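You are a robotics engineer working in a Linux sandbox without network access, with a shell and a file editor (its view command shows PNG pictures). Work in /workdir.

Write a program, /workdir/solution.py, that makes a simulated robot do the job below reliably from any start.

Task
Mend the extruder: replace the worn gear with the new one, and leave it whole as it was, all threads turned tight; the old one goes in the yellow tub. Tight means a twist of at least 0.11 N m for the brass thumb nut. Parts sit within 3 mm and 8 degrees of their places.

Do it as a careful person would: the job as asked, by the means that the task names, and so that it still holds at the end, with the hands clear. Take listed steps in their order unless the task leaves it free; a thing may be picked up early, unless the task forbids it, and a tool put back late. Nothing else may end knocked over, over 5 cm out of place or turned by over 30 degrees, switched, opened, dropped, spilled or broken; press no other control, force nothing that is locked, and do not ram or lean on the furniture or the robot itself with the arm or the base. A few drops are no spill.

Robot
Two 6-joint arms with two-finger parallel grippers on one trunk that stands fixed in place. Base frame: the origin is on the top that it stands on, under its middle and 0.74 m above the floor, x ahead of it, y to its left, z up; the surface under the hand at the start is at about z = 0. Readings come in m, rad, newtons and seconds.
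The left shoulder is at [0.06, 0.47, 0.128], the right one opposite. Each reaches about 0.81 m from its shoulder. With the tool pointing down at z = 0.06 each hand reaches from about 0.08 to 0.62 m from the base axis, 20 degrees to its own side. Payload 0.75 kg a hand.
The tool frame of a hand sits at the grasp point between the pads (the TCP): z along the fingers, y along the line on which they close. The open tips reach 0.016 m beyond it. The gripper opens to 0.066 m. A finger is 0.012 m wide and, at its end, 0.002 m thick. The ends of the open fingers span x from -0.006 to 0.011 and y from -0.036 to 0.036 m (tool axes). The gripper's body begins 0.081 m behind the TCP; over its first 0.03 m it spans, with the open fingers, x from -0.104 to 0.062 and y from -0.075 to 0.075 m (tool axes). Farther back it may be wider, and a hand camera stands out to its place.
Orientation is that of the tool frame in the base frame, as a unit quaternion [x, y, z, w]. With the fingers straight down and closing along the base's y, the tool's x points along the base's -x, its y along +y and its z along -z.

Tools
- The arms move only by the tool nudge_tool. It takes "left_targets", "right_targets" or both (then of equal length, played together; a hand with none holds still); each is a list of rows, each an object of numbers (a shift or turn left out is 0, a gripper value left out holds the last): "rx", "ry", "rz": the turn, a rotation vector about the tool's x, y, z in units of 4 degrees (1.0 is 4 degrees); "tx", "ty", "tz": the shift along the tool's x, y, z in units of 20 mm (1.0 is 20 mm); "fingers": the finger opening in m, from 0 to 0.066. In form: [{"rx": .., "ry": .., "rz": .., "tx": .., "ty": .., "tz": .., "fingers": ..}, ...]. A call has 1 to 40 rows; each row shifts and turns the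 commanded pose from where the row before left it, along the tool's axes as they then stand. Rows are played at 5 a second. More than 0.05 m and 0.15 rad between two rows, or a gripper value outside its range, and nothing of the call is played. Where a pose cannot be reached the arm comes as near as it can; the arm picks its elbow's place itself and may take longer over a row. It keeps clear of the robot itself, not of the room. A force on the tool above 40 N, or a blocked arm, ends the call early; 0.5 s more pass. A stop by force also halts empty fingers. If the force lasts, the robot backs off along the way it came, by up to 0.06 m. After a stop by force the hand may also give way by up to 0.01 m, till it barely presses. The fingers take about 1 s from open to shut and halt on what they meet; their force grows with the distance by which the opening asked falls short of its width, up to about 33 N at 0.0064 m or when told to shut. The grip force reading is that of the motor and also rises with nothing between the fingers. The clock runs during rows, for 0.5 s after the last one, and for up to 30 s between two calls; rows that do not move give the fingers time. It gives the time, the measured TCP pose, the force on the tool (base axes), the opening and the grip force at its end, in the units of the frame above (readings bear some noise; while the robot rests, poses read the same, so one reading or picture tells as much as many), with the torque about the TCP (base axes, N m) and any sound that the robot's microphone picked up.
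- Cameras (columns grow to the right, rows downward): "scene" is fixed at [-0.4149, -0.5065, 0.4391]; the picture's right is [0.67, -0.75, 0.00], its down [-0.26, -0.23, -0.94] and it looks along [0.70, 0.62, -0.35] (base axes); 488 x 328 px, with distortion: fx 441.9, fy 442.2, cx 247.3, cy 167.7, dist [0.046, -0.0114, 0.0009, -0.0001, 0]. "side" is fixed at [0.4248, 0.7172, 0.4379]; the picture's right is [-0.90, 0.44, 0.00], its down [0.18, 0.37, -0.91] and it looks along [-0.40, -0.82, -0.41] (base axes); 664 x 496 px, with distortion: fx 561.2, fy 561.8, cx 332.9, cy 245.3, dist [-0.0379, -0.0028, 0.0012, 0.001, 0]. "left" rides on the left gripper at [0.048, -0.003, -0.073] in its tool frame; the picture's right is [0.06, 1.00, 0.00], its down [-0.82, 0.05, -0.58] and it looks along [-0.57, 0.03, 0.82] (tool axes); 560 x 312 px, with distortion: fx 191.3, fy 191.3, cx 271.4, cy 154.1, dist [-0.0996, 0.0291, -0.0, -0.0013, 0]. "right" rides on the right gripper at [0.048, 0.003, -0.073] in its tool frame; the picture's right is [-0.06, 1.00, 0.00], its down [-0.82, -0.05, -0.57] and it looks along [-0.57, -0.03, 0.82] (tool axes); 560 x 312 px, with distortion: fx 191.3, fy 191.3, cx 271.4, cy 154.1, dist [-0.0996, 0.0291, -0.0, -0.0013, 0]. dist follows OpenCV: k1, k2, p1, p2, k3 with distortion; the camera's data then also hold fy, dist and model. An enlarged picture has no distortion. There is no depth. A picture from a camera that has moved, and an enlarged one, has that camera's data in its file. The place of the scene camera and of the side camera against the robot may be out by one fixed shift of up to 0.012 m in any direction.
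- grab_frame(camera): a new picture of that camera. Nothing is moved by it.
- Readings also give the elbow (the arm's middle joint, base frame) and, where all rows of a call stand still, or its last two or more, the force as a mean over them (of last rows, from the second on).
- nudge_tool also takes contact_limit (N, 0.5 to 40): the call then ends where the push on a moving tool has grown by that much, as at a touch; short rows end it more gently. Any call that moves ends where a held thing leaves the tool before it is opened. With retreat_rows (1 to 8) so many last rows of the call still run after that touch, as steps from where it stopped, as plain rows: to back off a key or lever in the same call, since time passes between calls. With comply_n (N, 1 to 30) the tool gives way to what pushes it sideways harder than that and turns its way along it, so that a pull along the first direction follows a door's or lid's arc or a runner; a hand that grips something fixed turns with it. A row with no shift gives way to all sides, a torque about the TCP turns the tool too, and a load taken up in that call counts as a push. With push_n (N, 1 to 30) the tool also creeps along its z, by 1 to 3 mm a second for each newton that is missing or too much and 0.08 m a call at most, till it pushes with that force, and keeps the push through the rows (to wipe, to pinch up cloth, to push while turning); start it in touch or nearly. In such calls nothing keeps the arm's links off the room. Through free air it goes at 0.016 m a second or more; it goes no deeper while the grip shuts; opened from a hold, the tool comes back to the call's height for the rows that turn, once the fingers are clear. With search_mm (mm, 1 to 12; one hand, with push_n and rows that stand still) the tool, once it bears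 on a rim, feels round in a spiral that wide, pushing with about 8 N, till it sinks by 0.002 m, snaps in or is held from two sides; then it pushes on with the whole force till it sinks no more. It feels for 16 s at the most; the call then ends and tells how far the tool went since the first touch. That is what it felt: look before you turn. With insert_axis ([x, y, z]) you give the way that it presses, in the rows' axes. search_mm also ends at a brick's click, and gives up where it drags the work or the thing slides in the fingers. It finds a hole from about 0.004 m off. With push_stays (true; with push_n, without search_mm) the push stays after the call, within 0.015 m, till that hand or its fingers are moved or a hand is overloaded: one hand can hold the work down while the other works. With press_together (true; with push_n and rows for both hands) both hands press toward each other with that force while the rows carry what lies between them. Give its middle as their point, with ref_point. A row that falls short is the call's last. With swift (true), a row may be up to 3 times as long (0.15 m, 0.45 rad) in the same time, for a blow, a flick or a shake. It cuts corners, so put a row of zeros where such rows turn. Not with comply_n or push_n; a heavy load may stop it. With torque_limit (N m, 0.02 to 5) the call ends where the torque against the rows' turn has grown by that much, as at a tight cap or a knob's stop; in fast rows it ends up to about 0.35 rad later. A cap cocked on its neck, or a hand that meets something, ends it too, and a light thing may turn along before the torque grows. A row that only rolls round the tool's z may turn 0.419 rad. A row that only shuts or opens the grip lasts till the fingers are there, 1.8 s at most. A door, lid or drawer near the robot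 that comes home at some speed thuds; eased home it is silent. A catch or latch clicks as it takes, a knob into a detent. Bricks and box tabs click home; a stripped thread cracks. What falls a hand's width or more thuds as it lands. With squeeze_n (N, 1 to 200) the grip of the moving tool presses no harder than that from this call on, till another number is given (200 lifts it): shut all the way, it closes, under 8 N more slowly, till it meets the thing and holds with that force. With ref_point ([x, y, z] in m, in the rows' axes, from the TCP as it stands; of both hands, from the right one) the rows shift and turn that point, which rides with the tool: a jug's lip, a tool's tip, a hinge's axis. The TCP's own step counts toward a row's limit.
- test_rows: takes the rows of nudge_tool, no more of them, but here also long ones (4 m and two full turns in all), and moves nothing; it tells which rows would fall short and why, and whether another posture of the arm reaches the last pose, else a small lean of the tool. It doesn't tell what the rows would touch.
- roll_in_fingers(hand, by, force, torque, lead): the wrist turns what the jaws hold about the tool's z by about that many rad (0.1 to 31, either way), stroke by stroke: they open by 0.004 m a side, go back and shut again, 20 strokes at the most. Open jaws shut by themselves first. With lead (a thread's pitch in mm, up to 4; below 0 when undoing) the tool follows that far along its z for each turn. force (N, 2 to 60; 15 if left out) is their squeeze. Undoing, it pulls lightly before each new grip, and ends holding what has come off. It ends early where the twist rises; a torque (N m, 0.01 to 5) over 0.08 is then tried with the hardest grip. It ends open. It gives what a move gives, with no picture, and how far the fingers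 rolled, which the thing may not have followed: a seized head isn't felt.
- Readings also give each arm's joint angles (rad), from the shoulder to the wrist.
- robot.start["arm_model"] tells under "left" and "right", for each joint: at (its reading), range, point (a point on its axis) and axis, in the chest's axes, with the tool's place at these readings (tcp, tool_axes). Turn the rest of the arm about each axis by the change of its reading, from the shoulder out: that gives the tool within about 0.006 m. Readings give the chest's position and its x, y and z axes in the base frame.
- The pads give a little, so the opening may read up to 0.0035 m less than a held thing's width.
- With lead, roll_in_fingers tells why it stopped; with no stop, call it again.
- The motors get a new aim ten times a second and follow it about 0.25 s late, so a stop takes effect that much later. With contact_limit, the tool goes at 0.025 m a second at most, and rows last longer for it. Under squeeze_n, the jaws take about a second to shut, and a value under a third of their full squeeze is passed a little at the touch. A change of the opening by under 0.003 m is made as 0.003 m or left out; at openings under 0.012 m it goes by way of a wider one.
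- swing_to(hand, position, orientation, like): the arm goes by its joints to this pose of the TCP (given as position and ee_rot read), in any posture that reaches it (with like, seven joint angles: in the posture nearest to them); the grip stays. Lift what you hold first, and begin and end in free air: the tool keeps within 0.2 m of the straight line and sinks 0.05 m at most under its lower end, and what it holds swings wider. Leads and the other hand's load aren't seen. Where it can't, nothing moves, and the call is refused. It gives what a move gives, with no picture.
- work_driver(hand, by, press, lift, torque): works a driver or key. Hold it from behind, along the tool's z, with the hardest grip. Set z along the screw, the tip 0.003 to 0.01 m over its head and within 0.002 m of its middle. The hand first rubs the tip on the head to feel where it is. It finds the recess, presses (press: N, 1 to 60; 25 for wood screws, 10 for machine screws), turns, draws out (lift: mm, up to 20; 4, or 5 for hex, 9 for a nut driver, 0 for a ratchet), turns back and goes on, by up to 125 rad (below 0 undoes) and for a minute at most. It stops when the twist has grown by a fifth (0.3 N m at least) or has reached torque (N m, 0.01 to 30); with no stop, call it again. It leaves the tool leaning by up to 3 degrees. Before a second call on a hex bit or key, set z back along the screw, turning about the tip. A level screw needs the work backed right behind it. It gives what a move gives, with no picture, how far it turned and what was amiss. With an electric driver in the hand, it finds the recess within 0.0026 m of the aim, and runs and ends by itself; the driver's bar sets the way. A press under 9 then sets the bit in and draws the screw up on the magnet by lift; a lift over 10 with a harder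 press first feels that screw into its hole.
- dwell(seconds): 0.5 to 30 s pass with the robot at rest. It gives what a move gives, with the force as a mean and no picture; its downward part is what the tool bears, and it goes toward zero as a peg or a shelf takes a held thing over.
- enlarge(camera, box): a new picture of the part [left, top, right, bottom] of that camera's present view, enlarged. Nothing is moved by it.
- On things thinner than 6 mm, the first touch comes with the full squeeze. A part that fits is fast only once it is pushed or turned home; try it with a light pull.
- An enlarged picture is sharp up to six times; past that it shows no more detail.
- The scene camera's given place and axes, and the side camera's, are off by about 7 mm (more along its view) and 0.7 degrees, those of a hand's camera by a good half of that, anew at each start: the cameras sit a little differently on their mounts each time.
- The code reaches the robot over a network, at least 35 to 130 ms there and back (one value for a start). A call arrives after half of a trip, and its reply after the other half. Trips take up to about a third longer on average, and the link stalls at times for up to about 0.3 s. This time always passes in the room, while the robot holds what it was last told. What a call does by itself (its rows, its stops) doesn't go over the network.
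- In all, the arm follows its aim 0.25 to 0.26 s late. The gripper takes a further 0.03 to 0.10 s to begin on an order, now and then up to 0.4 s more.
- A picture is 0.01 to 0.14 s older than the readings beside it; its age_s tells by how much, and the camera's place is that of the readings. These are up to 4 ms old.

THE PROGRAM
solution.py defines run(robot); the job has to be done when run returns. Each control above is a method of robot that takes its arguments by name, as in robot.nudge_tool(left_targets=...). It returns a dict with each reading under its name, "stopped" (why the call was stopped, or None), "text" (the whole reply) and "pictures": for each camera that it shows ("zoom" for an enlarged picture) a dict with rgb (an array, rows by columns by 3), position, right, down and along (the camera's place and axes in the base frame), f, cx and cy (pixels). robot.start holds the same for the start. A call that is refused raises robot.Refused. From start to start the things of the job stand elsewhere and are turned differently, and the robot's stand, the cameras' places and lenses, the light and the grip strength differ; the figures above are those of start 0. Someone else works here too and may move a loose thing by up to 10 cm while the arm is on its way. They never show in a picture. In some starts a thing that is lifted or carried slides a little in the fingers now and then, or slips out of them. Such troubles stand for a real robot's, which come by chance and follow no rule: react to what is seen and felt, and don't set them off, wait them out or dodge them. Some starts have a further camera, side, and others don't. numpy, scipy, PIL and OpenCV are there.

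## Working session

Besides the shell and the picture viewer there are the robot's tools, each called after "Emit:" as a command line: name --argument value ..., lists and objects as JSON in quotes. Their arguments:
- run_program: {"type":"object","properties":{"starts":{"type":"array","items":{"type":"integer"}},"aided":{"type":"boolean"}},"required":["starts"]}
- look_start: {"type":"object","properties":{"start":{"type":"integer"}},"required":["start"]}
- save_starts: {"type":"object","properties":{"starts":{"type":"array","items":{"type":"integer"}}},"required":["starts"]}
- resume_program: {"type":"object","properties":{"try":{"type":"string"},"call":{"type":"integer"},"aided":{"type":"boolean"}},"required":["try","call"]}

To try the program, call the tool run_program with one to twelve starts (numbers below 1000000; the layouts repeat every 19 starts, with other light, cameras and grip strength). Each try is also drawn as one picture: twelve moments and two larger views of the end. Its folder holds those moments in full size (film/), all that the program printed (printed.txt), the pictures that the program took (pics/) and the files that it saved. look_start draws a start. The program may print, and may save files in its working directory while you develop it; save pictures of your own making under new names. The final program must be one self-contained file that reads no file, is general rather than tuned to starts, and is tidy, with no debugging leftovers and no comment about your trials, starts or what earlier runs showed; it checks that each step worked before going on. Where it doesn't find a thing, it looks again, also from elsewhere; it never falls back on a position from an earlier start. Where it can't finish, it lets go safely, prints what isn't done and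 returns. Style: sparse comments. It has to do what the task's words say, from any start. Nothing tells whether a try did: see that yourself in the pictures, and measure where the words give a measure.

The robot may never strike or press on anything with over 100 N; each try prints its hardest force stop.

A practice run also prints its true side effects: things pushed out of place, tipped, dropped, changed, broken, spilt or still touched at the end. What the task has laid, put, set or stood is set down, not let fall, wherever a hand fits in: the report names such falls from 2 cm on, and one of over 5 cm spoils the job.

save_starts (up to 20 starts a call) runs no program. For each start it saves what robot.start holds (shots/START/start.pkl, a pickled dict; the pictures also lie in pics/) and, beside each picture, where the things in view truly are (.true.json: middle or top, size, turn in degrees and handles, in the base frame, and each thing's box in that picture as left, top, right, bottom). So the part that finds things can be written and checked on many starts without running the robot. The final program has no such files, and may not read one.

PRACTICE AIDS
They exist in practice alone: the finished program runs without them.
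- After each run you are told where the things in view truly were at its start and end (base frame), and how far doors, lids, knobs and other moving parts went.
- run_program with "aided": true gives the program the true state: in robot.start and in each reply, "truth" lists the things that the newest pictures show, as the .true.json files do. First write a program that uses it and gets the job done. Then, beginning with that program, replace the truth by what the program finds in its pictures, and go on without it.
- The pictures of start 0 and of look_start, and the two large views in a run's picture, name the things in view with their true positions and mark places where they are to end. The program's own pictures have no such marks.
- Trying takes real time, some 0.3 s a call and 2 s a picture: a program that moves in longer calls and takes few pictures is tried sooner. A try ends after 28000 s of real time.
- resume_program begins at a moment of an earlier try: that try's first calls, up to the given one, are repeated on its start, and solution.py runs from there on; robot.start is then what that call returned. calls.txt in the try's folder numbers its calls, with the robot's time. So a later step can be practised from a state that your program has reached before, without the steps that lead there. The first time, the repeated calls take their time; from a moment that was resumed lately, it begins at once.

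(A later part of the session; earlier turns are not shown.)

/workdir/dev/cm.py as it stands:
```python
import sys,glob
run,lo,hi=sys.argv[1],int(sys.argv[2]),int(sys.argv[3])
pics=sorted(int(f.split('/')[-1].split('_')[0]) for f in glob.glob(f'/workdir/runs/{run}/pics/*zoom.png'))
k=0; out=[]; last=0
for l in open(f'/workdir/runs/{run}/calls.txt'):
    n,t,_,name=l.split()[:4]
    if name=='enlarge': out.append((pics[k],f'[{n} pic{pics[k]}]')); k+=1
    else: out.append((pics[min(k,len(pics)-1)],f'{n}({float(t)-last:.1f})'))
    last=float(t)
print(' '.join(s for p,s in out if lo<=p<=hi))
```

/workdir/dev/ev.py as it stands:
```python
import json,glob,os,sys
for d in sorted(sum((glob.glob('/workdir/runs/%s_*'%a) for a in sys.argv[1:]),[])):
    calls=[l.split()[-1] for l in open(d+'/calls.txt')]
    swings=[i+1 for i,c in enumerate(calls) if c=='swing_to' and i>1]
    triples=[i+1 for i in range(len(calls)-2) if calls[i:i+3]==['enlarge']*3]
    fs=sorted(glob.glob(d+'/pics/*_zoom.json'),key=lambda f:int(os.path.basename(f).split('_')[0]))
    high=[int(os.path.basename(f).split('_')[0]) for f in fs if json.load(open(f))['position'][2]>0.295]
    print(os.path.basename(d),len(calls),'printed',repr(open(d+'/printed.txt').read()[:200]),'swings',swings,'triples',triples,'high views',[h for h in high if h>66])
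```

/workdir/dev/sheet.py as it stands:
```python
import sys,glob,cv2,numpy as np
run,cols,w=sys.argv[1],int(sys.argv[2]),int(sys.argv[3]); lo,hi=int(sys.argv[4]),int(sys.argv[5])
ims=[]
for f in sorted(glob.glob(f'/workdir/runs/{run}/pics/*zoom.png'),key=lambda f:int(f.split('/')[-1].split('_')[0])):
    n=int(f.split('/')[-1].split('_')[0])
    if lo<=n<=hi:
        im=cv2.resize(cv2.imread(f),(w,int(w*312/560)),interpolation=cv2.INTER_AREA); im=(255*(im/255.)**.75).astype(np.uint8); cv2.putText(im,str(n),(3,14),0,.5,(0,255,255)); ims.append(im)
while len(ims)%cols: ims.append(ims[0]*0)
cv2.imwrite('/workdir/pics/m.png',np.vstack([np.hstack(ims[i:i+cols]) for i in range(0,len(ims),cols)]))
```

Emit:
run_program --starts '[182,183,184,185,186,187,188,189,190,191,192,193]' --aided false

```text
start 182: the program ran to its end; ended at 935 s after 661 calls; force stops 0; side effects: none; picture: runs/064_start182/film.png
truly, at the start (base frame, m): extruder motor middle [0.165, -0.022, 0.053], turned -130.0 degrees; idler lever middle [0.15, -0.029, 0.06], turned -130.0 degrees; aluminium spacer middle [0.163, 0.0, 0.06], turned -130.0 degrees; heat sink middle [0.165, -0.022, 0.076], turned -130.0 degrees; cooling fan middle [0.165, -0.022, 0.087], turned -130.0 degrees; fan guard middle [0.165, -0.022, 0.095], turned -130.0 degrees; new gear middle [0.299, 0.299, 0.012], turned -64.0 degrees; brass thumb nut middle [0.163, 0.0, 0.104], turned -130.0 degrees; brass thumb nut middle [0.167, -0.044, 0.104], turned -130.0 degrees; worn gear middle [0.165, -0.022, 0.06], turned -130.0 degrees; yellow tub top [0.287, -0.234, 0.004], turned -106.0 degrees; yellow tub middle [0.287, -0.234, 0.015], turned -106.0 degrees; extruder leaflet middle [0.498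, -0.073, 0.133], turned -90.0 degrees; spare part dish middle [0.299, 0.299, 0.006], turned -64.0 degrees; teal t-shirt middle [0.407, -0.552, 0.048], its own corners (two of the hem, then the upper outer ends) [[0.313, -0.561, 0.007], [0.417, -0.534, 0.006], [0.326, -0.682, 0.016], [0.338, -0.493, 0.005]], the middle of its top edge [0.517, -0.585, 0.009], 12% lying open
truly, at the end (base frame, m): extruder motor middle [0.165, -0.022, 0.053], turned -130.0 degrees; idler lever middle [0.15, -0.029, 0.06], turned -130.0 degrees; aluminium spacer middle [0.164, 0.0, 0.06], turned -130.0 degrees; heat sink middle [0.166, -0.022, 0.076], turned -130.0 degrees; cooling fan middle [0.165, -0.021, 0.087], turned -130.0 degrees; fan guard middle [0.166, -0.022, 0.095], turned -130.0 degrees; new gear middle [0.165, -0.022, 0.06], turned -127.0 degrees; brass thumb nut middle [0.163, 0.0, 0.104], turned 131.0 degrees; brass thumb nut middle [0.167, -0.044, 0.104], turned -81.0 degrees; worn gear middle [0.288, -0.23, 0.012], turned -167.0 degrees; yellow tub top [0.287, -0.234, 0.004], turned -106.0 degrees; spare part dish middle [0.299, 0.299, 0.006], turned -64.0 degrees; yellow tub middle [0.287, -0.234, 0.015], turned -106.0 degrees; teal t-shirt middle [0.407, -0.552, 0.048], its own corners (two of the hem, then the upper outer ends) [[0.313, -0.561, 0.007], [0.417, -0.534, 0.006], [0.326, -0.682, 0.016], [0.338, -0.493, 0.005]], the middle of its top edge [0.517, -0.585, 0.009], 12% lying open; wash basket middle [0.415, -0.575, 0.043], turned -90.0 degrees

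start 183: the program ran to its end; ended at 917 s after 677 calls; force stops 0; side effects: none; picture: runs/064_start183/film.png
truly, at the start (base frame, m): extruder motor middle [0.139, -0.086, 0.053], turned -84.0 degrees; idler lever middle [0.133, -0.102, 0.06], turned -84.0 degrees; aluminium spacer middle [0.122, -0.072, 0.06], turned -84.0 degrees; heat sink middle [0.139, -0.086, 0.076], turned -84.0 degrees; cooling fan middle [0.139, -0.086, 0.087], turned -84.0 degrees; fan guard middle [0.139, -0.086, 0.095], turned -84.0 degrees; new gear middle [0.223, 0.251, 0.012], turned -110.0 degrees; brass thumb nut middle [0.122, -0.072, 0.104], turned -84.0 degrees; brass thumb nut middle [0.156, -0.1, 0.104], turned -84.0 degrees; worn gear middle [0.139, -0.086, 0.06], turned -84.0 degrees; yellow tub top [0.253, -0.291, 0.004], turned -97.0 degrees; yellow tub middle [0.253, -0.291, 0.015], turned -97.0 degrees; extruder leaflet middle [0.486, -0.039, 0.133], turned -81.0 degrees; teal t-shirt middle [0.407, -0.552, 0.048], its own corners (two of the hem, then the upper outer ends) [[0.313, -0.561, 0.007], [0.417, -0.534, 0.006], [0.326, -0.682, 0.016], [0.338, -0.493, 0.005]], the middle of its top edge [0.517, -0.585, 0.009], 12% lying open; spare part dish middle [0.223, 0.251, 0.006], turned -110.0 degrees; wash basket middle [0.415, -0.575, 0.043], turned -90.0 degrees
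truly, at the end (base frame, m): extruder motor middle [0.139, -0.086, 0.053], turned -84.0 degrees; idler lever middle [0.133, -0.102, 0.06], turned -85.0 degrees; aluminium spacer middle [0.122, -0.072, 0.06], turned -85.0 degrees; heat sink middle [0.139, -0.085, 0.076], turned -85.0 degrees; cooling fan middle [0.139, -0.085, 0.087], turned -85.0 degrees; fan guard middle [0.139, -0.085, 0.095], turned -85.0 degrees; new gear middle [0.139, -0.086, 0.06], turned -52.0 degrees; brass thumb nut middle [0.122, -0.072, 0.104], turned -148.0 degrees; brass thumb nut middle [0.156, -0.1, 0.104], turned -136.0 degrees; worn gear middle [0.257, -0.289, 0.012], turned -173.0 degrees; yellow tub top [0.253, -0.291, 0.004], turned -97.0 degrees; yellow tub middle [0.253, -0.291, 0.015], turned -97.0 degrees; spare part dish middle [0.223, 0.251, 0.006], turned -110.0 degrees; teal t-shirt middle [0.407, -0.552, 0.048], its own corners (two of the hem, then the upper outer ends) [[0.313, -0.561, 0.007], [0.417, -0.534, 0.006], [0.326, -0.682, 0.016], [0.338, -0.493, 0.005]], the middle of its top edge [0.517, -0.585, 0.009], 12% lying open; wash basket middle [0.415, -0.575, 0.043], turned -90.0 degrees

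start 184: the program ran to its end; ended at 894 s after 666 calls; force stops 0; side effects: none; picture: runs/064_start184/film.png
truly, at the start (base frame, m): extruder motor middle [0.123, 0.114, 0.053], turned -92.0 degrees; idler lever middle [0.115, 0.099, 0.06], turned -92.0 degrees; aluminium spacer middle [0.108, 0.13, 0.06], turned -92.0 degrees; heat sink middle [0.123, 0.114, 0.076], turned -92.0 degrees; cooling fan middle [0.123, 0.114, 0.087], turned -92.0 degrees; fan guard middle [0.123, 0.114, 0.095], turned -92.0 degrees; new gear middle [0.212, 0.288, 0.012], turned -86.0 degrees; brass thumb nut middle [0.108, 0.13, 0.104], turned -92.0 degrees; brass thumb nut middle [0.138, 0.098, 0.104], turned -92.0 degrees; worn gear middle [0.123, 0.114, 0.06], turned -92.0 degrees; teal t-shirt middle [0.357, -0.502, 0.048], its own corners (two of the hem, then the upper outer ends) [[0.263, -0.511, 0.007], [0.367, -0.484, 0.006], [0.276, -0.632, 0.016], [0.288, -0.443, 0.005]], the middle of its top edge [0.467, -0.535, 0.009], 12% lying open; wash basket middle [0.365, -0.525, 0.043], turned -90.0 degrees; yellow tub middle [0.256, -0.253, 0.015], turned -87.0 degrees; spare part dish middle [0.212, 0.288, 0.006], turned -86.0 degrees; extruder leaflet middle [0.454, 0.056, 0.133], turned -89.0 degrees
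truly, at the end (base frame, m): extruder motor middle [0.125, 0.116, 0.053], turned -90.0 degrees; idler lever middle [0.117, 0.1, 0.06], turned -90.0 degrees; aluminium spacer middle [0.11, 0.131, 0.06], turned -90.0 degrees; heat sink middle [0.126, 0.115, 0.076], turned -90.0 degrees; cooling fan middle [0.125, 0.115, 0.087], turned -90.0 degrees; fan guard middle [0.125, 0.115, 0.095], turned -90.0 degrees; new gear middle [0.125, 0.116, 0.06], turned -87.0 degrees; brass thumb nut middle [0.11, 0.131, 0.104], turned -153.0 degrees; brass thumb nut middle [0.141, 0.1, 0.104], turned -163.0 degrees; worn gear middle [0.257, -0.249, 0.012], turned -149.0 degrees; spare part dish middle [0.212, 0.288, 0.006], turned -86.0 degrees; teal t-shirt middle [0.357, -0.502, 0.048], its own corners (two of the hem, then the upper outer ends) [[0.263, -0.511, 0.007], [0.367, -0.484, 0.006], [0.276, -0.632, 0.016], [0.288, -0.443, 0.005]], the middle of its top edge [0.467, -0.535, 0.009], 12% lying open; yellow tub middle [0.256, -0.253, 0.015], turned -86.0 degrees; wash basket middle [0.365, -0.525, 0.043], turned -90.0 degrees

start 185: the program ran to its end; ended at 859 s after 623 calls; force stops 0; side effects: none; picture: runs/064_start185/film.png
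truly, at the start (base frame, m): extruder motor middle [0.178, 0.064, 0.053], turned -135.0 degrees; idler lever middle [0.162, 0.059, 0.06], turned -135.0 degrees; aluminium spacer middle [0.178, 0.086, 0.06], turned -135.0 degrees; heat sink middle [0.178, 0.064, 0.076], turned -135.0 degrees; cooling fan middle [0.178, 0.064, 0.087], turned -135.0 degrees; fan guard middle [0.178, 0.064, 0.095], turned -135.0 degrees; new gear middle [0.243, 0.247, 0.012], turned -64.0 degrees; brass thumb nut middle [0.178, 0.086, 0.104], turned -135.0 degrees; brass thumb nut middle [0.178, 0.042, 0.104], turned -135.0 degrees; worn gear middle [0.178, 0.064, 0.06], turned -135.0 degrees; yellow tub top [0.228, -0.255, 0.004], turned -116.0 degrees; extruder leaflet middle [0.457, -0.056, 0.133], turned -95.0 degrees; spare part dish middle [0.243, 0.247, 0.006], turned -64.0 degrees; yellow tub middle [0.228, -0.255, 0.015], turned -116.0 degrees
truly, at the end (base frame, m): extruder motor middle [0.178, 0.064, 0.053], turned -135.0 degrees; idler lever middle [0.162, 0.059, 0.06], turned -136.0 degrees; aluminium spacer middle [0.178, 0.087, 0.06], turned -136.0 degrees; heat sink middle [0.178, 0.064, 0.076], turned -136.0 degrees; cooling fan middle [0.179, 0.064, 0.087], turned -135.0 degrees; fan guard middle [0.178, 0.064, 0.095], turned -135.0 degrees; new gear middle [0.178, 0.064, 0.06], turned -117.0 degrees; brass thumb nut middle [0.178, 0.086, 0.104], turned 108.0 degrees; brass thumb nut middle [0.178, 0.042, 0.104], turned 91.0 degrees; worn gear middle [0.228, -0.252, 0.012], turned -126.0 degrees; yellow tub top [0.228, -0.255, 0.004], turned -116.0 degrees; yellow tub middle [0.228, -0.255, 0.015], turned -116.0 degrees; spare part dish middle [0.243, 0.247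, 0.006], turned -64.0 degrees; teal t-shirt middle [0.357, -0.552, 0.048], its own corners (two of the hem, then the upper outer ends) [[0.263, -0.561, 0.007], [0.367, -0.534, 0.006], [0.276, -0.682, 0.016], [0.288, -0.493, 0.005]], the middle of its top edge [0.467, -0.585, 0.009], 12% lying open; wash basket middle [0.365, -0.575, 0.043], turned -90.0 degrees

start 186: the program ran to its end; ended at 971 s after 689 calls; force stops 0; side effects: none; picture: runs/064_start186/film.png
truly, at the start (base frame, m): extruder motor middle [0.208, 0.029, 0.053], turned -141.0 degrees; idler lever middle [0.191, 0.025, 0.06], turned -141.0 degrees; aluminium spacer middle [0.21, 0.05, 0.06], turned -141.0 degrees; heat sink middle [0.208, 0.029, 0.076], turned -141.0 degrees; cooling fan middle [0.208, 0.029, 0.087], turned -141.0 degrees; fan guard middle [0.208, 0.029, 0.095], turned -141.0 degrees; new gear middle [0.228, 0.2, 0.012], turned -85.0 degrees; brass thumb nut middle [0.21, 0.05, 0.104], turned -141.0 degrees; brass thumb nut middle [0.205, 0.007, 0.104], turned -141.0 degrees; worn gear middle [0.208, 0.029, 0.06], turned -141.0 degrees; yellow tub top [0.234, -0.229, 0.004], turned -78.0 degrees; extruder leaflet middle [0.494, -0.062, 0.133], turned -101.0 degrees; spare part dish middle [0.228, 0.2, 0.006], turned -85.0 degrees; yellow tub middle [0.234, -0.229, 0.015], turned -78.0 degrees
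truly, at the end (base frame, m): extruder motor middle [0.206, 0.029, 0.053], turned -142.0 degrees; idler lever middle [0.189, 0.026, 0.06], turned -142.0 degrees; aluminium spacer middle [0.209, 0.051, 0.06], turned -142.0 degrees; heat sink middle [0.206, 0.029, 0.076], turned -142.0 degrees; cooling fan middle [0.207, 0.029, 0.087], turned -142.0 degrees; fan guard middle [0.206, 0.029, 0.095], turned -142.0 degrees; new gear middle [0.206, 0.029, 0.06], turned -140.0 degrees; brass thumb nut middle [0.209, 0.051, 0.104], turned 126.0 degrees; brass thumb nut middle [0.203, 0.007, 0.104], turned 86.0 degrees; worn gear middle [0.237, -0.225, 0.012], turned -159.0 degrees; yellow tub top [0.235, -0.227, 0.004], turned -78.0 degrees; yellow tub middle [0.235, -0.227, 0.015], turned -78.0 degrees; spare part dish middle [0.228, 0.2, 0.006], turned -85.0 degrees; teal t-shirt middle [0.407, -0.552, 0.048], its own corners (two of the hem, then the upper outer ends) [[0.313, -0.56, 0.007], [0.418, -0.533, 0.006], [0.327, -0.681, 0.016], [0.338, -0.493, 0.005]], the middle of its top edge [0.518, -0.585, 0.009], 12% lying open; wash basket middle [0.415, -0.575, 0.043], turned -90.0 degrees

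start 187: the program ran to its end; ended at 886 s after 635 calls; force stops 0; side effects: none; picture: runs/064_start187/film.png
truly, at the start (base frame, m): extruder motor middle [0.262, 0.004, 0.053], turned -96.0 degrees; idler lever middle [0.253, -0.01, 0.06], turned -96.0 degrees; aluminium spacer middle [0.248, 0.022, 0.06], turned -96.0 degrees; heat sink middle [0.262, 0.004, 0.076], turned -96.0 degrees; cooling fan middle [0.262, 0.004, 0.087], turned -96.0 degrees; fan guard middle [0.262, 0.004, 0.095], turned -96.0 degrees; new gear middle [0.224, 0.326, 0.012], turned -127.0 degrees; brass thumb nut middle [0.248, 0.022, 0.104], turned -96.0 degrees; brass thumb nut middle [0.275, -0.013, 0.104], turned -96.0 degrees; worn gear middle [0.262, 0.004, 0.06], turned -96.0 degrees; yellow tub top [0.168, -0.173, 0.004], turned -71.0 degrees; extruder leaflet middle [0.449, 0.023, 0.133], turned -92.0 degrees; spare part dish middle [0.224, 0.326, 0.006], turned -127.0 degrees; yellow tub middle [0.168, -0.173, 0.015], turned -71.0 degrees; teal t-shirt middle [0.357, -0.502, 0.048], its own corners (two of the hem, then the upper outer ends) [[0.263, -0.511, 0.007], [0.368, -0.483, 0.006], [0.277, -0.631, 0.016], [0.288, -0.443, 0.005]], the middle of its top edge [0.468, -0.535, 0.009], 12% lying open
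truly, at the end (base frame, m): extruder motor middle [0.262, 0.005, 0.053], turned -97.0 degrees; idler lever middle [0.252, -0.01, 0.06], turned -97.0 degrees; aluminium spacer middle [0.248, 0.022, 0.06], turned -96.0 degrees; heat sink middle [0.262, 0.004, 0.076], turned -96.0 degrees; cooling fan middle [0.262, 0.004, 0.087], turned -97.0 degrees; fan guard middle [0.262, 0.005, 0.095], turned 83.0 degrees; new gear middle [0.262, 0.004, 0.06], turned -154.0 degrees; brass thumb nut middle [0.248, 0.022, 0.104], turned 154.0 degrees; brass thumb nut middle [0.275, -0.013, 0.104], turned 168.0 degrees; worn gear middle [0.17, -0.17, 0.012], turned -145.0 degrees; yellow tub top [0.168, -0.173, 0.004], turned -71.0 degrees; spare part dish middle [0.224, 0.326, 0.006], turned -127.0 degrees; teal t-shirt middle [0.357, -0.502, 0.048], its own corners (two of the hem, then the upper outer ends) [[0.263, -0.511, 0.007], [0.368, -0.483, 0.006], [0.277, -0.631, 0.016], [0.288, -0.443, 0.005]], the middle of its top edge [0.468, -0.535, 0.009], 12% lying open; wash basket middle [0.365, -0.525, 0.043], turned -90.0 degrees; yellow tub middle [0.168, -0.173, 0.015], turned -71.0 degrees

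start 188: the program ran to its end; ended at 1052 s after 739 calls; force stops 0; side effects: none; picture: runs/064_start188/film.png
truly, at the start (base frame, m): extruder motor middle [0.236, -0.04, 0.053], turned -111.0 degrees; idler lever middle [0.223, -0.052, 0.06], turned -111.0 degrees; aluminium spacer middle [0.227, -0.02, 0.06], turned -111.0 degrees; heat sink middle [0.236, -0.04, 0.076], turned -111.0 degrees; cooling fan middle [0.236, -0.04, 0.087], turned -111.0 degrees; fan guard middle [0.236, -0.04, 0.095], turned -111.0 degrees; new gear middle [0.14, 0.269, 0.012], turned -122.0 degrees; brass thumb nut middle [0.227, -0.02, 0.104], turned -111.0 degrees; brass thumb nut middle [0.245, -0.06, 0.104], turned -111.0 degrees; worn gear middle [0.236, -0.04, 0.06], turned -111.0 degrees; yellow tub top [0.175, -0.246, 0.004], turned -65.0 degrees; extruder leaflet middle [0.42, -0.02, 0.133], turned -91.0 degrees; yellow tub middle [0.175, -0.246, 0.015], turned -65.0 degrees; spare part dish middle [0.14, 0.269, 0.006], turned -122.0 degrees; teal t-shirt middle [0.307, -0.552, 0.048], its own corners (two of the hem, then the upper outer ends) [[0.213, -0.561, 0.007], [0.318, -0.533, 0.006], [0.227, -0.681, 0.016], [0.238, -0.493, 0.005]], the middle of its top edge [0.418, -0.585, 0.009], 12% lying open
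truly, at the end (base frame, m): extruder motor middle [0.234, -0.043, 0.053], turned -110.0 degrees; idler lever middle [0.221, -0.055, 0.06], turned -110.0 degrees; aluminium spacer middle [0.225, -0.023, 0.06], turned -110.0 degrees; heat sink middle [0.234, -0.042, 0.076], turned -110.0 degrees; cooling fan middle [0.234, -0.043, 0.087], turned -110.0 degrees; fan guard middle [0.234, -0.043, 0.095], turned -110.0 degrees; new gear middle [0.234, -0.043, 0.06], turned -122.0 degrees; brass thumb nut middle [0.225, -0.023, 0.104], turned -170.0 degrees; brass thumb nut middle [0.243, -0.063, 0.104], turned -150.0 degrees; worn gear middle [0.175, -0.245, 0.012], turned -148.0 degrees; yellow tub top [0.175, -0.246, 0.004], turned -65.0 degrees; teal t-shirt middle [0.307, -0.552, 0.048], its own corners (two of the hem, then the upper outer ends) [[0.213, -0.561, 0.007], [0.318, -0.533, 0.006], [0.227, -0.681, 0.016], [0.238, -0.493, 0.005]], the middle of its top edge [0.418, -0.585, 0.009], 12% lying open; spare part dish middle [0.14, 0.269, 0.006], turned -122.0 degrees; yellow tub middle [0.175, -0.246, 0.015], turned -65.0 degrees; wash basket middle [0.315, -0.575, 0.043], turned -90.0 degrees

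start 189: the program ran to its end; ended at 799 s after 586 calls; force stops 0; side effects: none; picture: runs/064_start189/film.png
truly, at the start (base frame, m): extruder motor middle [0.198, 0.048, 0.053], turned -60.0 degrees; idler lever middle [0.2, 0.031, 0.06], turned -60.0 degrees; aluminium spacer middle [0.177, 0.054, 0.06], turned -60.0 degrees; heat sink middle [0.198, 0.048, 0.076], turned -60.0 degrees; cooling fan middle [0.198, 0.048, 0.087], turned -60.0 degrees; fan guard middle [0.198, 0.048, 0.095], turned -60.0 degrees; new gear middle [0.206, 0.286, 0.012], turned -58.0 degrees; brass thumb nut middle [0.177, 0.054, 0.104], turned -60.0 degrees; brass thumb nut middle [0.22, 0.042, 0.104], turned -60.0 degrees; worn gear middle [0.198, 0.048, 0.06], turned -60.0 degrees; yellow tub top [0.185, -0.241, 0.004], turned -82.0 degrees; extruder leaflet middle [0.41, 0.0, 0.133], turned -92.0 degrees; spare part dish middle [0.206, 0.286, 0.006], turned -58.0 degrees; yellow tub middle [0.185, -0.241, 0.015], turned -82.0 degrees
truly, at the end (base frame, m): extruder motor middle [0.197, 0.048, 0.053], turned -61.0 degrees; idler lever middle [0.198, 0.031, 0.06], turned -61.0 degrees; aluminium spacer middle [0.177, 0.054, 0.06], turned -61.0 degrees; heat sink middle [0.198, 0.048, 0.076], turned -61.0 degrees; cooling fan middle [0.198, 0.048, 0.087], turned -61.0 degrees; fan guard middle [0.198, 0.048, 0.095], turned -61.0 degrees; new gear middle [0.197, 0.048, 0.06], turned -29.0 degrees; brass thumb nut middle [0.176, 0.054, 0.104], turned -103.0 degrees; brass thumb nut middle [0.218, 0.042, 0.104], turned -102.0 degrees; worn gear middle [0.188, -0.237, 0.012], turned -153.0 degrees; yellow tub top [0.185, -0.24, 0.004], turned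 -83.0 degrees; spare part dish middle [0.206, 0.286, 0.006], turned -58.0 degrees; teal t-shirt middle [0.307, -0.552, 0.048], its own corners (two of the hem, then the upper outer ends) [[0.213, -0.561, 0.007], [0.317, -0.534, 0.006], [0.226, -0.682, 0.016], [0.238, -0.493, 0.005]], the middle of its top edge [0.417, -0.585, 0.009], 12% lying open; yellow tub middle [0.185, -0.24, 0.015], turned -83.0 degrees; wash basket middle [0.315, -0.575, 0.043], turned -90.0 degrees

start 190: the program ran to its end; ended at 885 s after 633 calls; force stops 0; side effects: none; picture: runs/064_start190/film.png
truly, at the start (base frame, m): extruder motor middle [0.184, -0.008, 0.053], turned -44.0 degrees; idler lever middle [0.19, -0.024, 0.06], turned -44.0 degrees; aluminium spacer middle [0.162, -0.008, 0.06], turned -44.0 degrees; heat sink middle [0.184, -0.008, 0.076], turned -44.0 degrees; cooling fan middle [0.184, -0.008, 0.087], turned -44.0 degrees; fan guard middle [0.184, -0.008, 0.095], turned -44.0 degrees; new gear middle [0.281, 0.289, 0.012], turned -87.0 degrees; brass thumb nut middle [0.162, -0.008, 0.104], turned -44.0 degrees; brass thumb nut middle [0.206, -0.007, 0.104], turned -44.0 degrees; worn gear middle [0.184, -0.008, 0.06], turned -44.0 degrees; yellow tub top [0.196, -0.211, 0.004], turned -97.0 degrees; extruder leaflet middle [0.424, -0.04, 0.133], turned -96.0 degrees; yellow tub middle [0.196, -0.211, 0.015], turned -97.0 degrees; spare part dish middle [0.281, 0.289, 0.006], turned -87.0 degrees; teal t-shirt middle [0.357, -0.502, 0.048], its own corners (two of the hem, then the upper outer ends) [[0.263, -0.511, 0.007], [0.368, -0.483, 0.006], [0.277, -0.631, 0.016], [0.288, -0.443, 0.005]], the middle of its top edge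 [0.468, -0.535, 0.009], 12% lying open; wash basket middle [0.365, -0.525, 0.043], turned -90.0 degrees
truly, at the end (base frame, m): extruder motor middle [0.184, -0.008, 0.053], turned -43.0 degrees; idler lever middle [0.19, -0.024, 0.06], turned -44.0 degrees; aluminium spacer middle [0.162, -0.008, 0.06], turned -44.0 degrees; heat sink middle [0.184, -0.008, 0.076], turned -44.0 degrees; cooling fan middle [0.183, -0.008, 0.087], turned -44.0 degrees; fan guard middle [0.183, -0.008, 0.095], turned -44.0 degrees; new gear middle [0.184, -0.008, 0.06], turned -55.0 degrees; brass thumb nut middle [0.162, -0.008, 0.104], turned -163.0 degrees; brass thumb nut middle [0.206, -0.007, 0.104], turned -48.0 degrees; worn gear middle [0.198, -0.207, 0.012], turned -150.0 degrees; yellow tub top [0.196, -0.21, 0.004], turned -97.0 degrees; spare part dish middle [0.281, 0.289, 0.006], turned -87.0 degrees; teal t-shirt middle [0.357, -0.502, 0.048], its own corners (two of the hem, then the upper outer ends) [[0.263, -0.511, 0.007], [0.368, -0.483, 0.006], [0.277, -0.631, 0.016], [0.288, -0.443, 0.005]], the middle of its top edge [0.468, -0.535, 0.009], 12% lying open; yellow tub middle [0.196, -0.21, 0.015], turned -97.0 degrees; wash basket middle [0.365, -0.525, 0.043], turned -90.0 degrees

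start 191: the program ran to its end; ended at 1012 s after 708 calls; force stops 0; side effects: none; picture: runs/064_start191/film.png
truly, at the start (base frame, m): extruder motor middle [0.153, -0.081, 0.053], turned -45.0 degrees; idler lever middle [0.159, -0.097, 0.06], turned -45.0 degrees; aluminium spacer middle [0.131, -0.081, 0.06], turned -45.0 degrees; heat sink middle [0.153, -0.081, 0.076], turned -45.0 degrees; cooling fan middle [0.153, -0.081, 0.087], turned -45.0 degrees; fan guard middle [0.153, -0.081, 0.095], turned -45.0 degrees; new gear middle [0.348, 0.274, 0.012], turned -91.0 degrees; brass thumb nut middle [0.131, -0.081, 0.104], turned -45.0 degrees; brass thumb nut middle [0.175, -0.081, 0.104], turned -45.0 degrees; yellow tub top [0.313, -0.285, 0.004], turned -99.0 degrees; yellow tub middle [0.313, -0.285, 0.015], turned -99.0 degrees; spare part dish middle [0.348, 0.274, 0.006], turned -91.0 degrees; teal t-shirt middle [0.507, -0.552, 0.048], its own corners (two of the hem, then the upper outer ends) [[0.413, -0.561, 0.007], [0.517, -0.534, 0.006], [0.426, -0.682, 0.016], [0.438, -0.493, 0.005]], the middle of its top edge [0.617, -0.585, 0.009], 12% lying open; extruder leaflet middle [0.585, -0.052, 0.133], turned -93.0 degrees
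truly, at the end (base frame, m): extruder motor middle [0.153, -0.081, 0.053], turned -45.0 degrees; idler lever middle [0.159, -0.098, 0.06], turned -45.0 degrees; aluminium spacer middle [0.131, -0.081, 0.06], turned -45.0 degrees; heat sink middle [0.153, -0.081, 0.076], turned -45.0 degrees; cooling fan middle [0.154, -0.081, 0.087], turned -45.0 degrees; fan guard middle [0.153, -0.081, 0.095], turned -46.0 degrees; new gear middle [0.153, -0.081, 0.06], turned 33.0 degrees; brass thumb nut middle [0.131, -0.081, 0.104], turned -59.0 degrees; brass thumb nut middle [0.175, -0.081, 0.104], turned -82.0 degrees; worn gear middle [0.317, -0.281, 0.012], turned -176.0 degrees; yellow tub top [0.313, -0.285, 0.004], turned -99.0 degrees; yellow tub middle [0.313, -0.285, 0.015], turned -99.0 degrees; spare part dish middle [0.348, 0.274, 0.006], turned -91.0 degrees; teal t-shirt middle [0.507, -0.552, 0.048], its own corners (two of the hem, then the upper outer ends) [[0.413, -0.561, 0.007], [0.517, -0.534, 0.006], [0.426, -0.682, 0.016], [0.438, -0.493, 0.005]], the middle of its top edge [0.617, -0.585, 0.009], 12% lying open; wash basket middle [0.515, -0.575, 0.043], turned -90.0 degrees

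start 192: the program ran to its end; ended at 968 s after 695 calls; force stops 0; side effects: none; picture: runs/064_start192/film.png
truly, at the start (base frame, m): extruder motor middle [0.245, -0.084, 0.053], turned -124.0 degrees; idler lever middle [0.23, -0.093, 0.06], turned -124.0 degrees; aluminium spacer middle [0.24, -0.063, 0.06], turned -124.0 degrees; heat sink middle [0.245, -0.084, 0.076], turned -124.0 degrees; cooling fan middle [0.245, -0.084, 0.087], turned -124.0 degrees; fan guard middle [0.245, -0.084, 0.095], turned -124.0 degrees; new gear middle [0.241, 0.195, 0.012], turned -128.0 degrees; brass thumb nut middle [0.24, -0.063, 0.104], turned -124.0 degrees; brass thumb nut middle [0.249, -0.106, 0.104], turned -124.0 degrees; worn gear middle [0.245, -0.084, 0.06], turned -124.0 degrees; yellow tub top [0.238, -0.277, 0.004], turned -107.0 degrees; extruder leaflet middle [0.453, -0.076, 0.133], turned -90.0 degrees; spare part dish middle [0.241, 0.195, 0.006], turned -128.0 degrees; yellow tub middle [0.238, -0.277, 0.015], turned -107.0 degrees; teal t-shirt middle [0.357, -0.602, 0.048], its own corners (two of the hem, then the upper outer ends) [[0.263, -0.611, 0.007], [0.368, -0.583, 0.006], [0.277, -0.731, 0.016], [0.288, -0.543, 0.005]], the middle of its top edge [0.468, -0.635, 0.009], 12% lying open; wash basket middle [0.365, -0.625, 0.043], turned -90.0 degrees
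truly, at the end (base frame, m): extruder motor middle [0.244, -0.085, 0.053], turned -124.0 degrees; idler lever middle [0.23, -0.094, 0.06], turned -124.0 degrees; aluminium spacer middle [0.24, -0.064, 0.06], turned -124.0 degrees; heat sink middle [0.245, -0.085, 0.076], turned -123.0 degrees; cooling fan middle [0.245, -0.085, 0.087], turned -124.0 degrees; fan guard middle [0.245, -0.085, 0.095], turned -124.0 degrees; new gear middle [0.244, -0.085, 0.06], turned -166.0 degrees; brass thumb nut middle [0.24, -0.064, 0.104], turned 175.0 degrees; brass thumb nut middle [0.249, -0.107, 0.104], turned 162.0 degrees; worn gear middle [0.239, -0.274, 0.012], turned -167.0 degrees; yellow tub top [0.239, -0.276, 0.004], turned -107.0 degrees; yellow tub middle [0.239, -0.276, 0.015], turned -107.0 degrees; spare part dish middle [0.241, 0.195, 0.006], turned -128.0 degrees; teal t-shirt middle [0.357, -0.602, 0.048], its own corners (two of the hem, then the upper outer ends) [[0.263, -0.611, 0.007], [0.368, -0.583, 0.006], [0.277, -0.731, 0.016], [0.288, -0.543, 0.005]], the middle of its top edge [0.468, -0.635, 0.009], 12% lying open; wash basket middle [0.365, -0.625, 0.043], turned -90.0 degrees; extruder leaflet middle [0.453, -0.076, 0.133], turned -90.0 degrees

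start 193: the program ran to its end; ended at 946 s after 706 calls; force stops 0; side effects: none; picture: runs/064_start193/film.png
truly, at the start (base frame, m): extruder motor middle [0.287, -0.065, 0.053], turned -71.0 degrees; idler lever middle [0.285, -0.082, 0.06], turned -71.0 degrees; aluminium spacer middle [0.268, -0.055, 0.06], turned -71.0 degrees; heat sink middle [0.287, -0.065, 0.076], turned -71.0 degrees; cooling fan middle [0.287, -0.065, 0.087], turned -71.0 degrees; fan guard middle [0.287, -0.065, 0.095], turned -71.0 degrees; new gear middle [0.247, 0.238, 0.012], turned -81.0 degrees; brass thumb nut middle [0.268, -0.055, 0.104], turned -71.0 degrees; brass thumb nut middle [0.307, -0.075, 0.104], turned -71.0 degrees; worn gear middle [0.287, -0.065, 0.06], turned -71.0 degrees; yellow tub top [0.334, -0.258, 0.004], turned -96.0 degrees; extruder leaflet middle [0.506, 0.057, 0.133], turned -84.0 degrees; yellow tub middle [0.334, -0.258, 0.015], turned -96.0 degrees; spare part dish middle [0.247, 0.238, 0.006], turned -81.0 degrees; teal t-shirt middle [0.407, -0.552, 0.048], its own corners (two of the hem, then the upper outer ends) [[0.313, -0.561, 0.007], [0.417, -0.534, 0.006], [0.326, -0.682, 0.016], [0.338, -0.493, 0.005]], the middle of its top edge [0.517, -0.585, 0.009], 12% lying open; wash basket middle [0.415, -0.575, 0.043], turned -90.0 degrees
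truly, at the end (base frame, m): extruder motor middle [0.288, -0.066, 0.053], turned -72.0 degrees; idler lever middle [0.287, -0.083, 0.06], turned -72.0 degrees; aluminium spacer middle [0.269, -0.055, 0.06], turned -72.0 degrees; heat sink middle [0.289, -0.066, 0.076], turned -72.0 degrees; cooling fan middle [0.288, -0.066, 0.087], turned -72.0 degrees; fan guard middle [0.289, -0.065, 0.095], turned -72.0 degrees; brass thumb nut middle [0.269, -0.056, 0.104], turned -85.0 degrees; brass thumb nut middle [0.308, -0.076, 0.104], turned -70.0 degrees; worn gear middle [0.336, -0.256, 0.012], turned -176.0 degrees; yellow tub top [0.334, -0.257, 0.004], turned -96.0 degrees; spare part dish middle [0.247, 0.238, 0.006], turned -81.0 degrees; yellow tub middle [0.334, -0.257, 0.015], turned -96.0 degrees; teal t-shirt middle [0.407, -0.552, 0.048], its own corners (two of the hem, then the upper outer ends) [[0.313, -0.561, 0.007], [0.417, -0.534, 0.006], [0.326, -0.682, 0.016], [0.338, -0.493, 0.005]], the middle of its top edge [0.517, -0.585, 0.009], 12% lying open; wash basket middle [0.415, -0.575, 0.043], turned -90.0 degrees
```

```bash
cd /workdir && python3 dev/ev.py 064 && python3 dev/sheet.py 064_start193 6 280 290 420 && cp pics/m.png pics/m193.png && sed -n 374,470p solution.py
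```

```text
064_start182 661 printed '' swings [] triples [] high views []
064_start183 677 printed '' swings [] triples [] high views [296, 297]
064_start184 666 printed '' swings [] triples [] high views []
064_start185 623 printed '' swings [] triples [] high views []
064_start186 689 printed '' swings [] triples [508, 509, 510, 511, 512, 516, 517, 518, 519, 523, 524, 525, 529, 530, 531, 535, 536, 537, 538] high views [558, 559, 560, 561, 562, 563, 564, 566, 567, 568, 569, 570, 571, 573, 574, 575, 576, 577, 579, 580, 581, 582, 583, 586, 587, 588, 589, 590, 591, 593, 594]
064_start187 635 printed '' swings [] triples [] high views [398, 399]
064_start188 739 printed '' swings [] triples [] high views []
064_start189 586 printed '' swings [] triples [] high views []
064_start190 633 printed '' swings [] triples [] high views []
064_start191 708 printed '' swings [] triples [] high views [430, 431]
064_start192 695 printed '' swings [] triples [] high views [481, 482]
064_start193 706 printed '' swings [] triples [301] high views [343, 344, 345, 347, 348]
                  line((8.7, y + 2.94 * s, 13.55), (14.35, y + 15.2 * s, -14.45), (1, 0, 1), DARK, 14),
                  line((-2.43, y + 0.1 * s, 13.55), (-18.4, y + 4.62 * s, -30.45), (0, -s, 0), DARK, 14)]
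    return np.vstack(edges)


FINGER_PIECES = [
    [(8.6, -0.4, 16.5), (8.6, 2.4, 16.5), (-2, -0.6, 16.5), (20, 27, -40), (-31, 7.6, -66), (20, 30, -66)],
    [(20, 4, -30), (20, 70, -30), (30, 3, -43), (30, 70, -43), (20, 4, -66), (20, 70, -66)]]


def hull_mask(view, point_sets):
    mask = np.zeros(view.rgb.shape[:2], np.uint8)
    for points in point_sets:
        cv2.fillConvexPoly(mask, cv2.convexHull(view.project(points).round().astype(np.int32)), 1)
    return cv2.dilate(mask, np.ones((7, 7), np.uint8))


def finger_outline(width):
    return [(np.array(piece) + (0, width / 2, 0)) * (1, s, 1) for piece in FINGER_PIECES for s in (1, -1)]


def hand_points(width):
    """Points round the open fingertips, and round the rest of the hand and its camera's line of sight."""
    fingers = [grid_of((-2 - 0.36 * d, 3, 8 + 0.2 * d), (s * width / 2, s * (width / 2 + 3 + 0.44 * d)), [16 - d])
               for d in (5, 17, 30, 45, 60) for s in (1, -1)]
    rail = grid_of((-35, -16, 3, 22), spread(75, 15), [-65])
    bracket = grid_of((-104, -87, -70, -53), (-25, 0, 25), [-85])
    bracket_end = grid_of([-112], (-28, 0, 28), (-105, -125, -145))
    camera, sight = grid_of((35, 48, 62), (-10, 10), [-66]), np.linspace((44, 0, -60), (28, 0, -20), 4)
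    wrist = grid_of((-45, 45), (-45, 0, 45), (-115, -155, -195))
    return joined(*fingers[:4]), joined(*fingers[4:], rail, bracket, bracket_end, camera, sight, wrist)


def joined(*arrays):
    return np.vstack(arrays)


def wall_line(half, z, colour, count):
    """A level line round an upright square block; the colour is that below it."""
    edges = rectangle((0, 0, z), (half, half), colour, (count, count), 6, NEAR)
    edges[:, 6:9] = 0.05 * edges[:, 6:9] + UP
    return edges


STUDS = [(15.5, 15.5), (-15.5, -15.5)]
HOLES = STUDS + [(15.5, -15.5), (-15.5, 15.5)]
STUD_TOP, SHAFT_TOP = 106.0, 66.0


class Model:
    """What a thing looks like. Its origin is in the middle of its underside.

    The outline serves for searching, in steps of at most `step`; it repeats every `period` degrees (0: round)."""

    def __init__(self, name, half, height, period, step, outline, details=(), boxes=(), rough=0.0, least=25):
        self.name, self.half, self.height, self.period, self.step = name, half, height, period, step
        self.outline, self.edges = outline, joined(outline, *details)
        self.boxes, self.rough, self.least = list(boxes), rough, least

    def corners(self, margin=0.0):
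        side = self.half + margin
        return grid_of((-side, side), (-side, side), (0, self.height))

    def box(self, t, margin=0.0):
        return t, self.corners(margin)[0] - margin * UP, self.corners(margin)[-1] + margin * UP


SINK = Model("heat sink", 21, 12, 180, 1.25, joined(
    *[ring((*h, 10.9), 4.52, LIGHT, 12) for h in HOLES], *[ring((*h, 10.8), 2.43, DARK, 12) for h in HOLES],
    *[rectangle((0, 4.87 * i, 11.35), (21.05 if abs(i) < 2 else 10.06, 0.93), LIGHT, (5, 1), 0.75)
      for i in range(-4, 5)]), least=70)
FAN = Model("fan", 21, 10, 90, 4, joined(block((0, 0, 9.05), (20.91, 20.91), -0.3, DARK, (16, 16), 4),
                                         ring((0, 0, 8.9), 8.07, LIGHT, 24)),
            [ring((0, 0, 8.9), 2.29, BLUE, 12)], least=45)
SINK_BACK = Model("heat sink", 21, 12, 90, 3, joined(rectangle((0, 0, 11.7), (20.8, 20.8), EITHER, (14, 14), 4),
                                                     *[ring((*h, 11.5), 2.4, DARK, 12) for h in HOLES]), least=60)
FAN_BACK = Model("fan", 21, 10, 90, 4, block((0, 0, 9.05), (20.91, 20.91), -0.3, DARK, (16, 16), 4), least=45)
GUARD = Model("guard", 21, 6, 180, 4, block((0, 0, 5.47), (20.85, 20.85), 0.15, GREEN, (16, 16), 4),
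              [rectangle((0, 4.98 * i, 6), ((16.8, 15.8, 10.8, 8.8)[abs(i)], 1.41), negative(GREEN), (6, 1), 1)
               for i in range(-3, 4)], least=60)
NUT = Model("thumb nut", 10, 13, 0, 3, joined(ring((0, 0, 12.3), 9.6, BRASS, 96, FAR),
                                              ring((0, 0, 4.2), 9.6, BRASS, 96, NEAR)), rough=0.4, least=40)
WORN = Model("worn gear", 6, 16, 0, 3, joined(ring((0, 0, 15), 6.17, BLUE, 64, FAR),
                                              ring((0, 0, 5.7), 6.17, BLUE, 64, NEAR),
                                              pillar((0, 0), 6.17, (7, 9, 11, 13), BLUE)))
NEW = Model("new gear", 6, 16, 0, 3, joined(ring((0, 0, 16), 5.7, GOLD, 96, FAR),
                                            ring((0, 0, 0.2), 6.05, GOLD, 48, NEAR),
                                            ring((0, 0, 5.4), 6.05, LIGHT, 32, NEAR),
                                            ring((0, 0, 15.55), 2.8, DARK, 32, FAR),
                                            pillar((0, 0), 6.05, np.arange(1, 16, 2), GOLD)), rough=0.3, least=40)
TUB = Model("yellow tub", 60, 30, 90, 7, block((0, 0, 29), (60, 60), 2, BRASS, (24, 24), 12), rough=1.0, least=35)
DISH = Model("dish", 60, 12, 90, 7, rectangle((0, 0, 11), (60, 60), negative(BRASS), (16, 16), 12), rough=1.0, least=35)

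CLAMPS = (26.42, -26.42)
# Its base, the clamps, the motor, the studs, and the lever on either side.
STAND_SOLIDS = [((-65, -50, 0), (65, 50, 12)), ((-31, -14, 0), (31, 14, 31)), ((-21, -21, 0), (21, 21, 70)),
                *[((x - 3, y - 3, 0), (x + 3, y + 3, STUD_TOP)) for x, y in STUDS],
```

View /workdir/pics/m193.png

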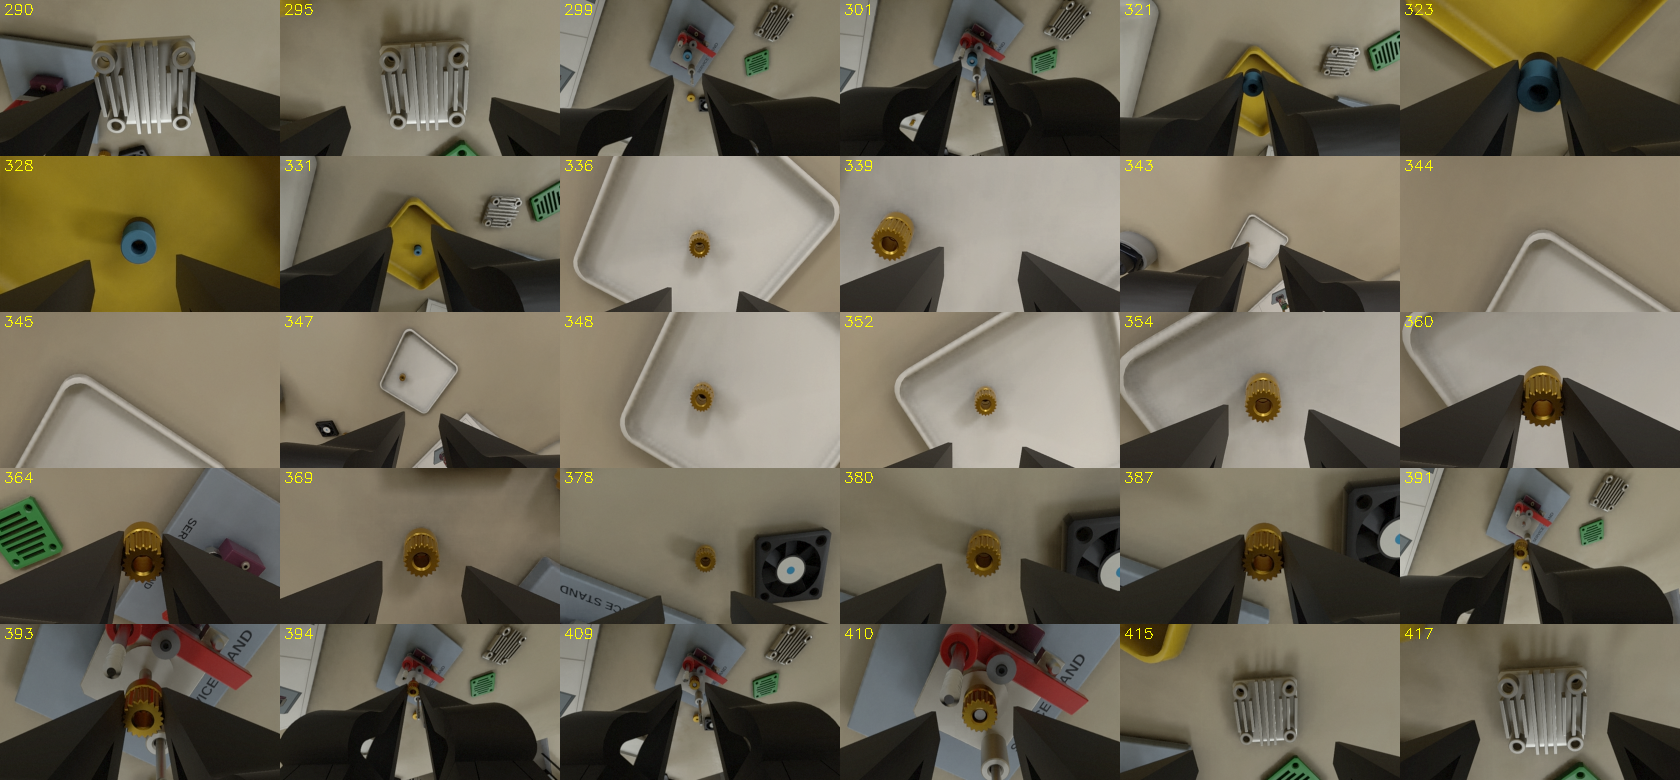

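```bash
cd /workdir && python3 dev/sheet.py 064_start187 5 330 385 430 && cp pics/m.png pics/m187.png && python3 dev/sheet.py 064_start187 5 330 135 190 && cp pics/m.png pics/m187b.png && python3 dev/cm.py 064_start187 385 430
```

```text
339(1.3) 340(1.2) [341 pic385] [342 pic386] 343(1.4) 344(4.2) 345(1.0) 346(3.2) 347(2.0) [348 pic392] 349(1.9) [350 pic394] 351(1.0) 352(3.0) 353(1.8) [354 pic398] [355 pic399] 356(9.7) 357(1.8) 358(2.4) 359(2.1) [360 pic405] 361(1.7) [362 pic407] 363(1.5) 364(1.4) 365(0.9) 366(2.1) 367(1.4) [368 pic413] 369(4.5) 370(2.3) 371(3.1) [372 pic417] 373(2.7) 374(1.6) 375(1.2) 376(1.5) [377 pic423] 378(1.0) 379(2.8) 380(2.0) 381(1.9) 382(2.0) [383 pic429]
```

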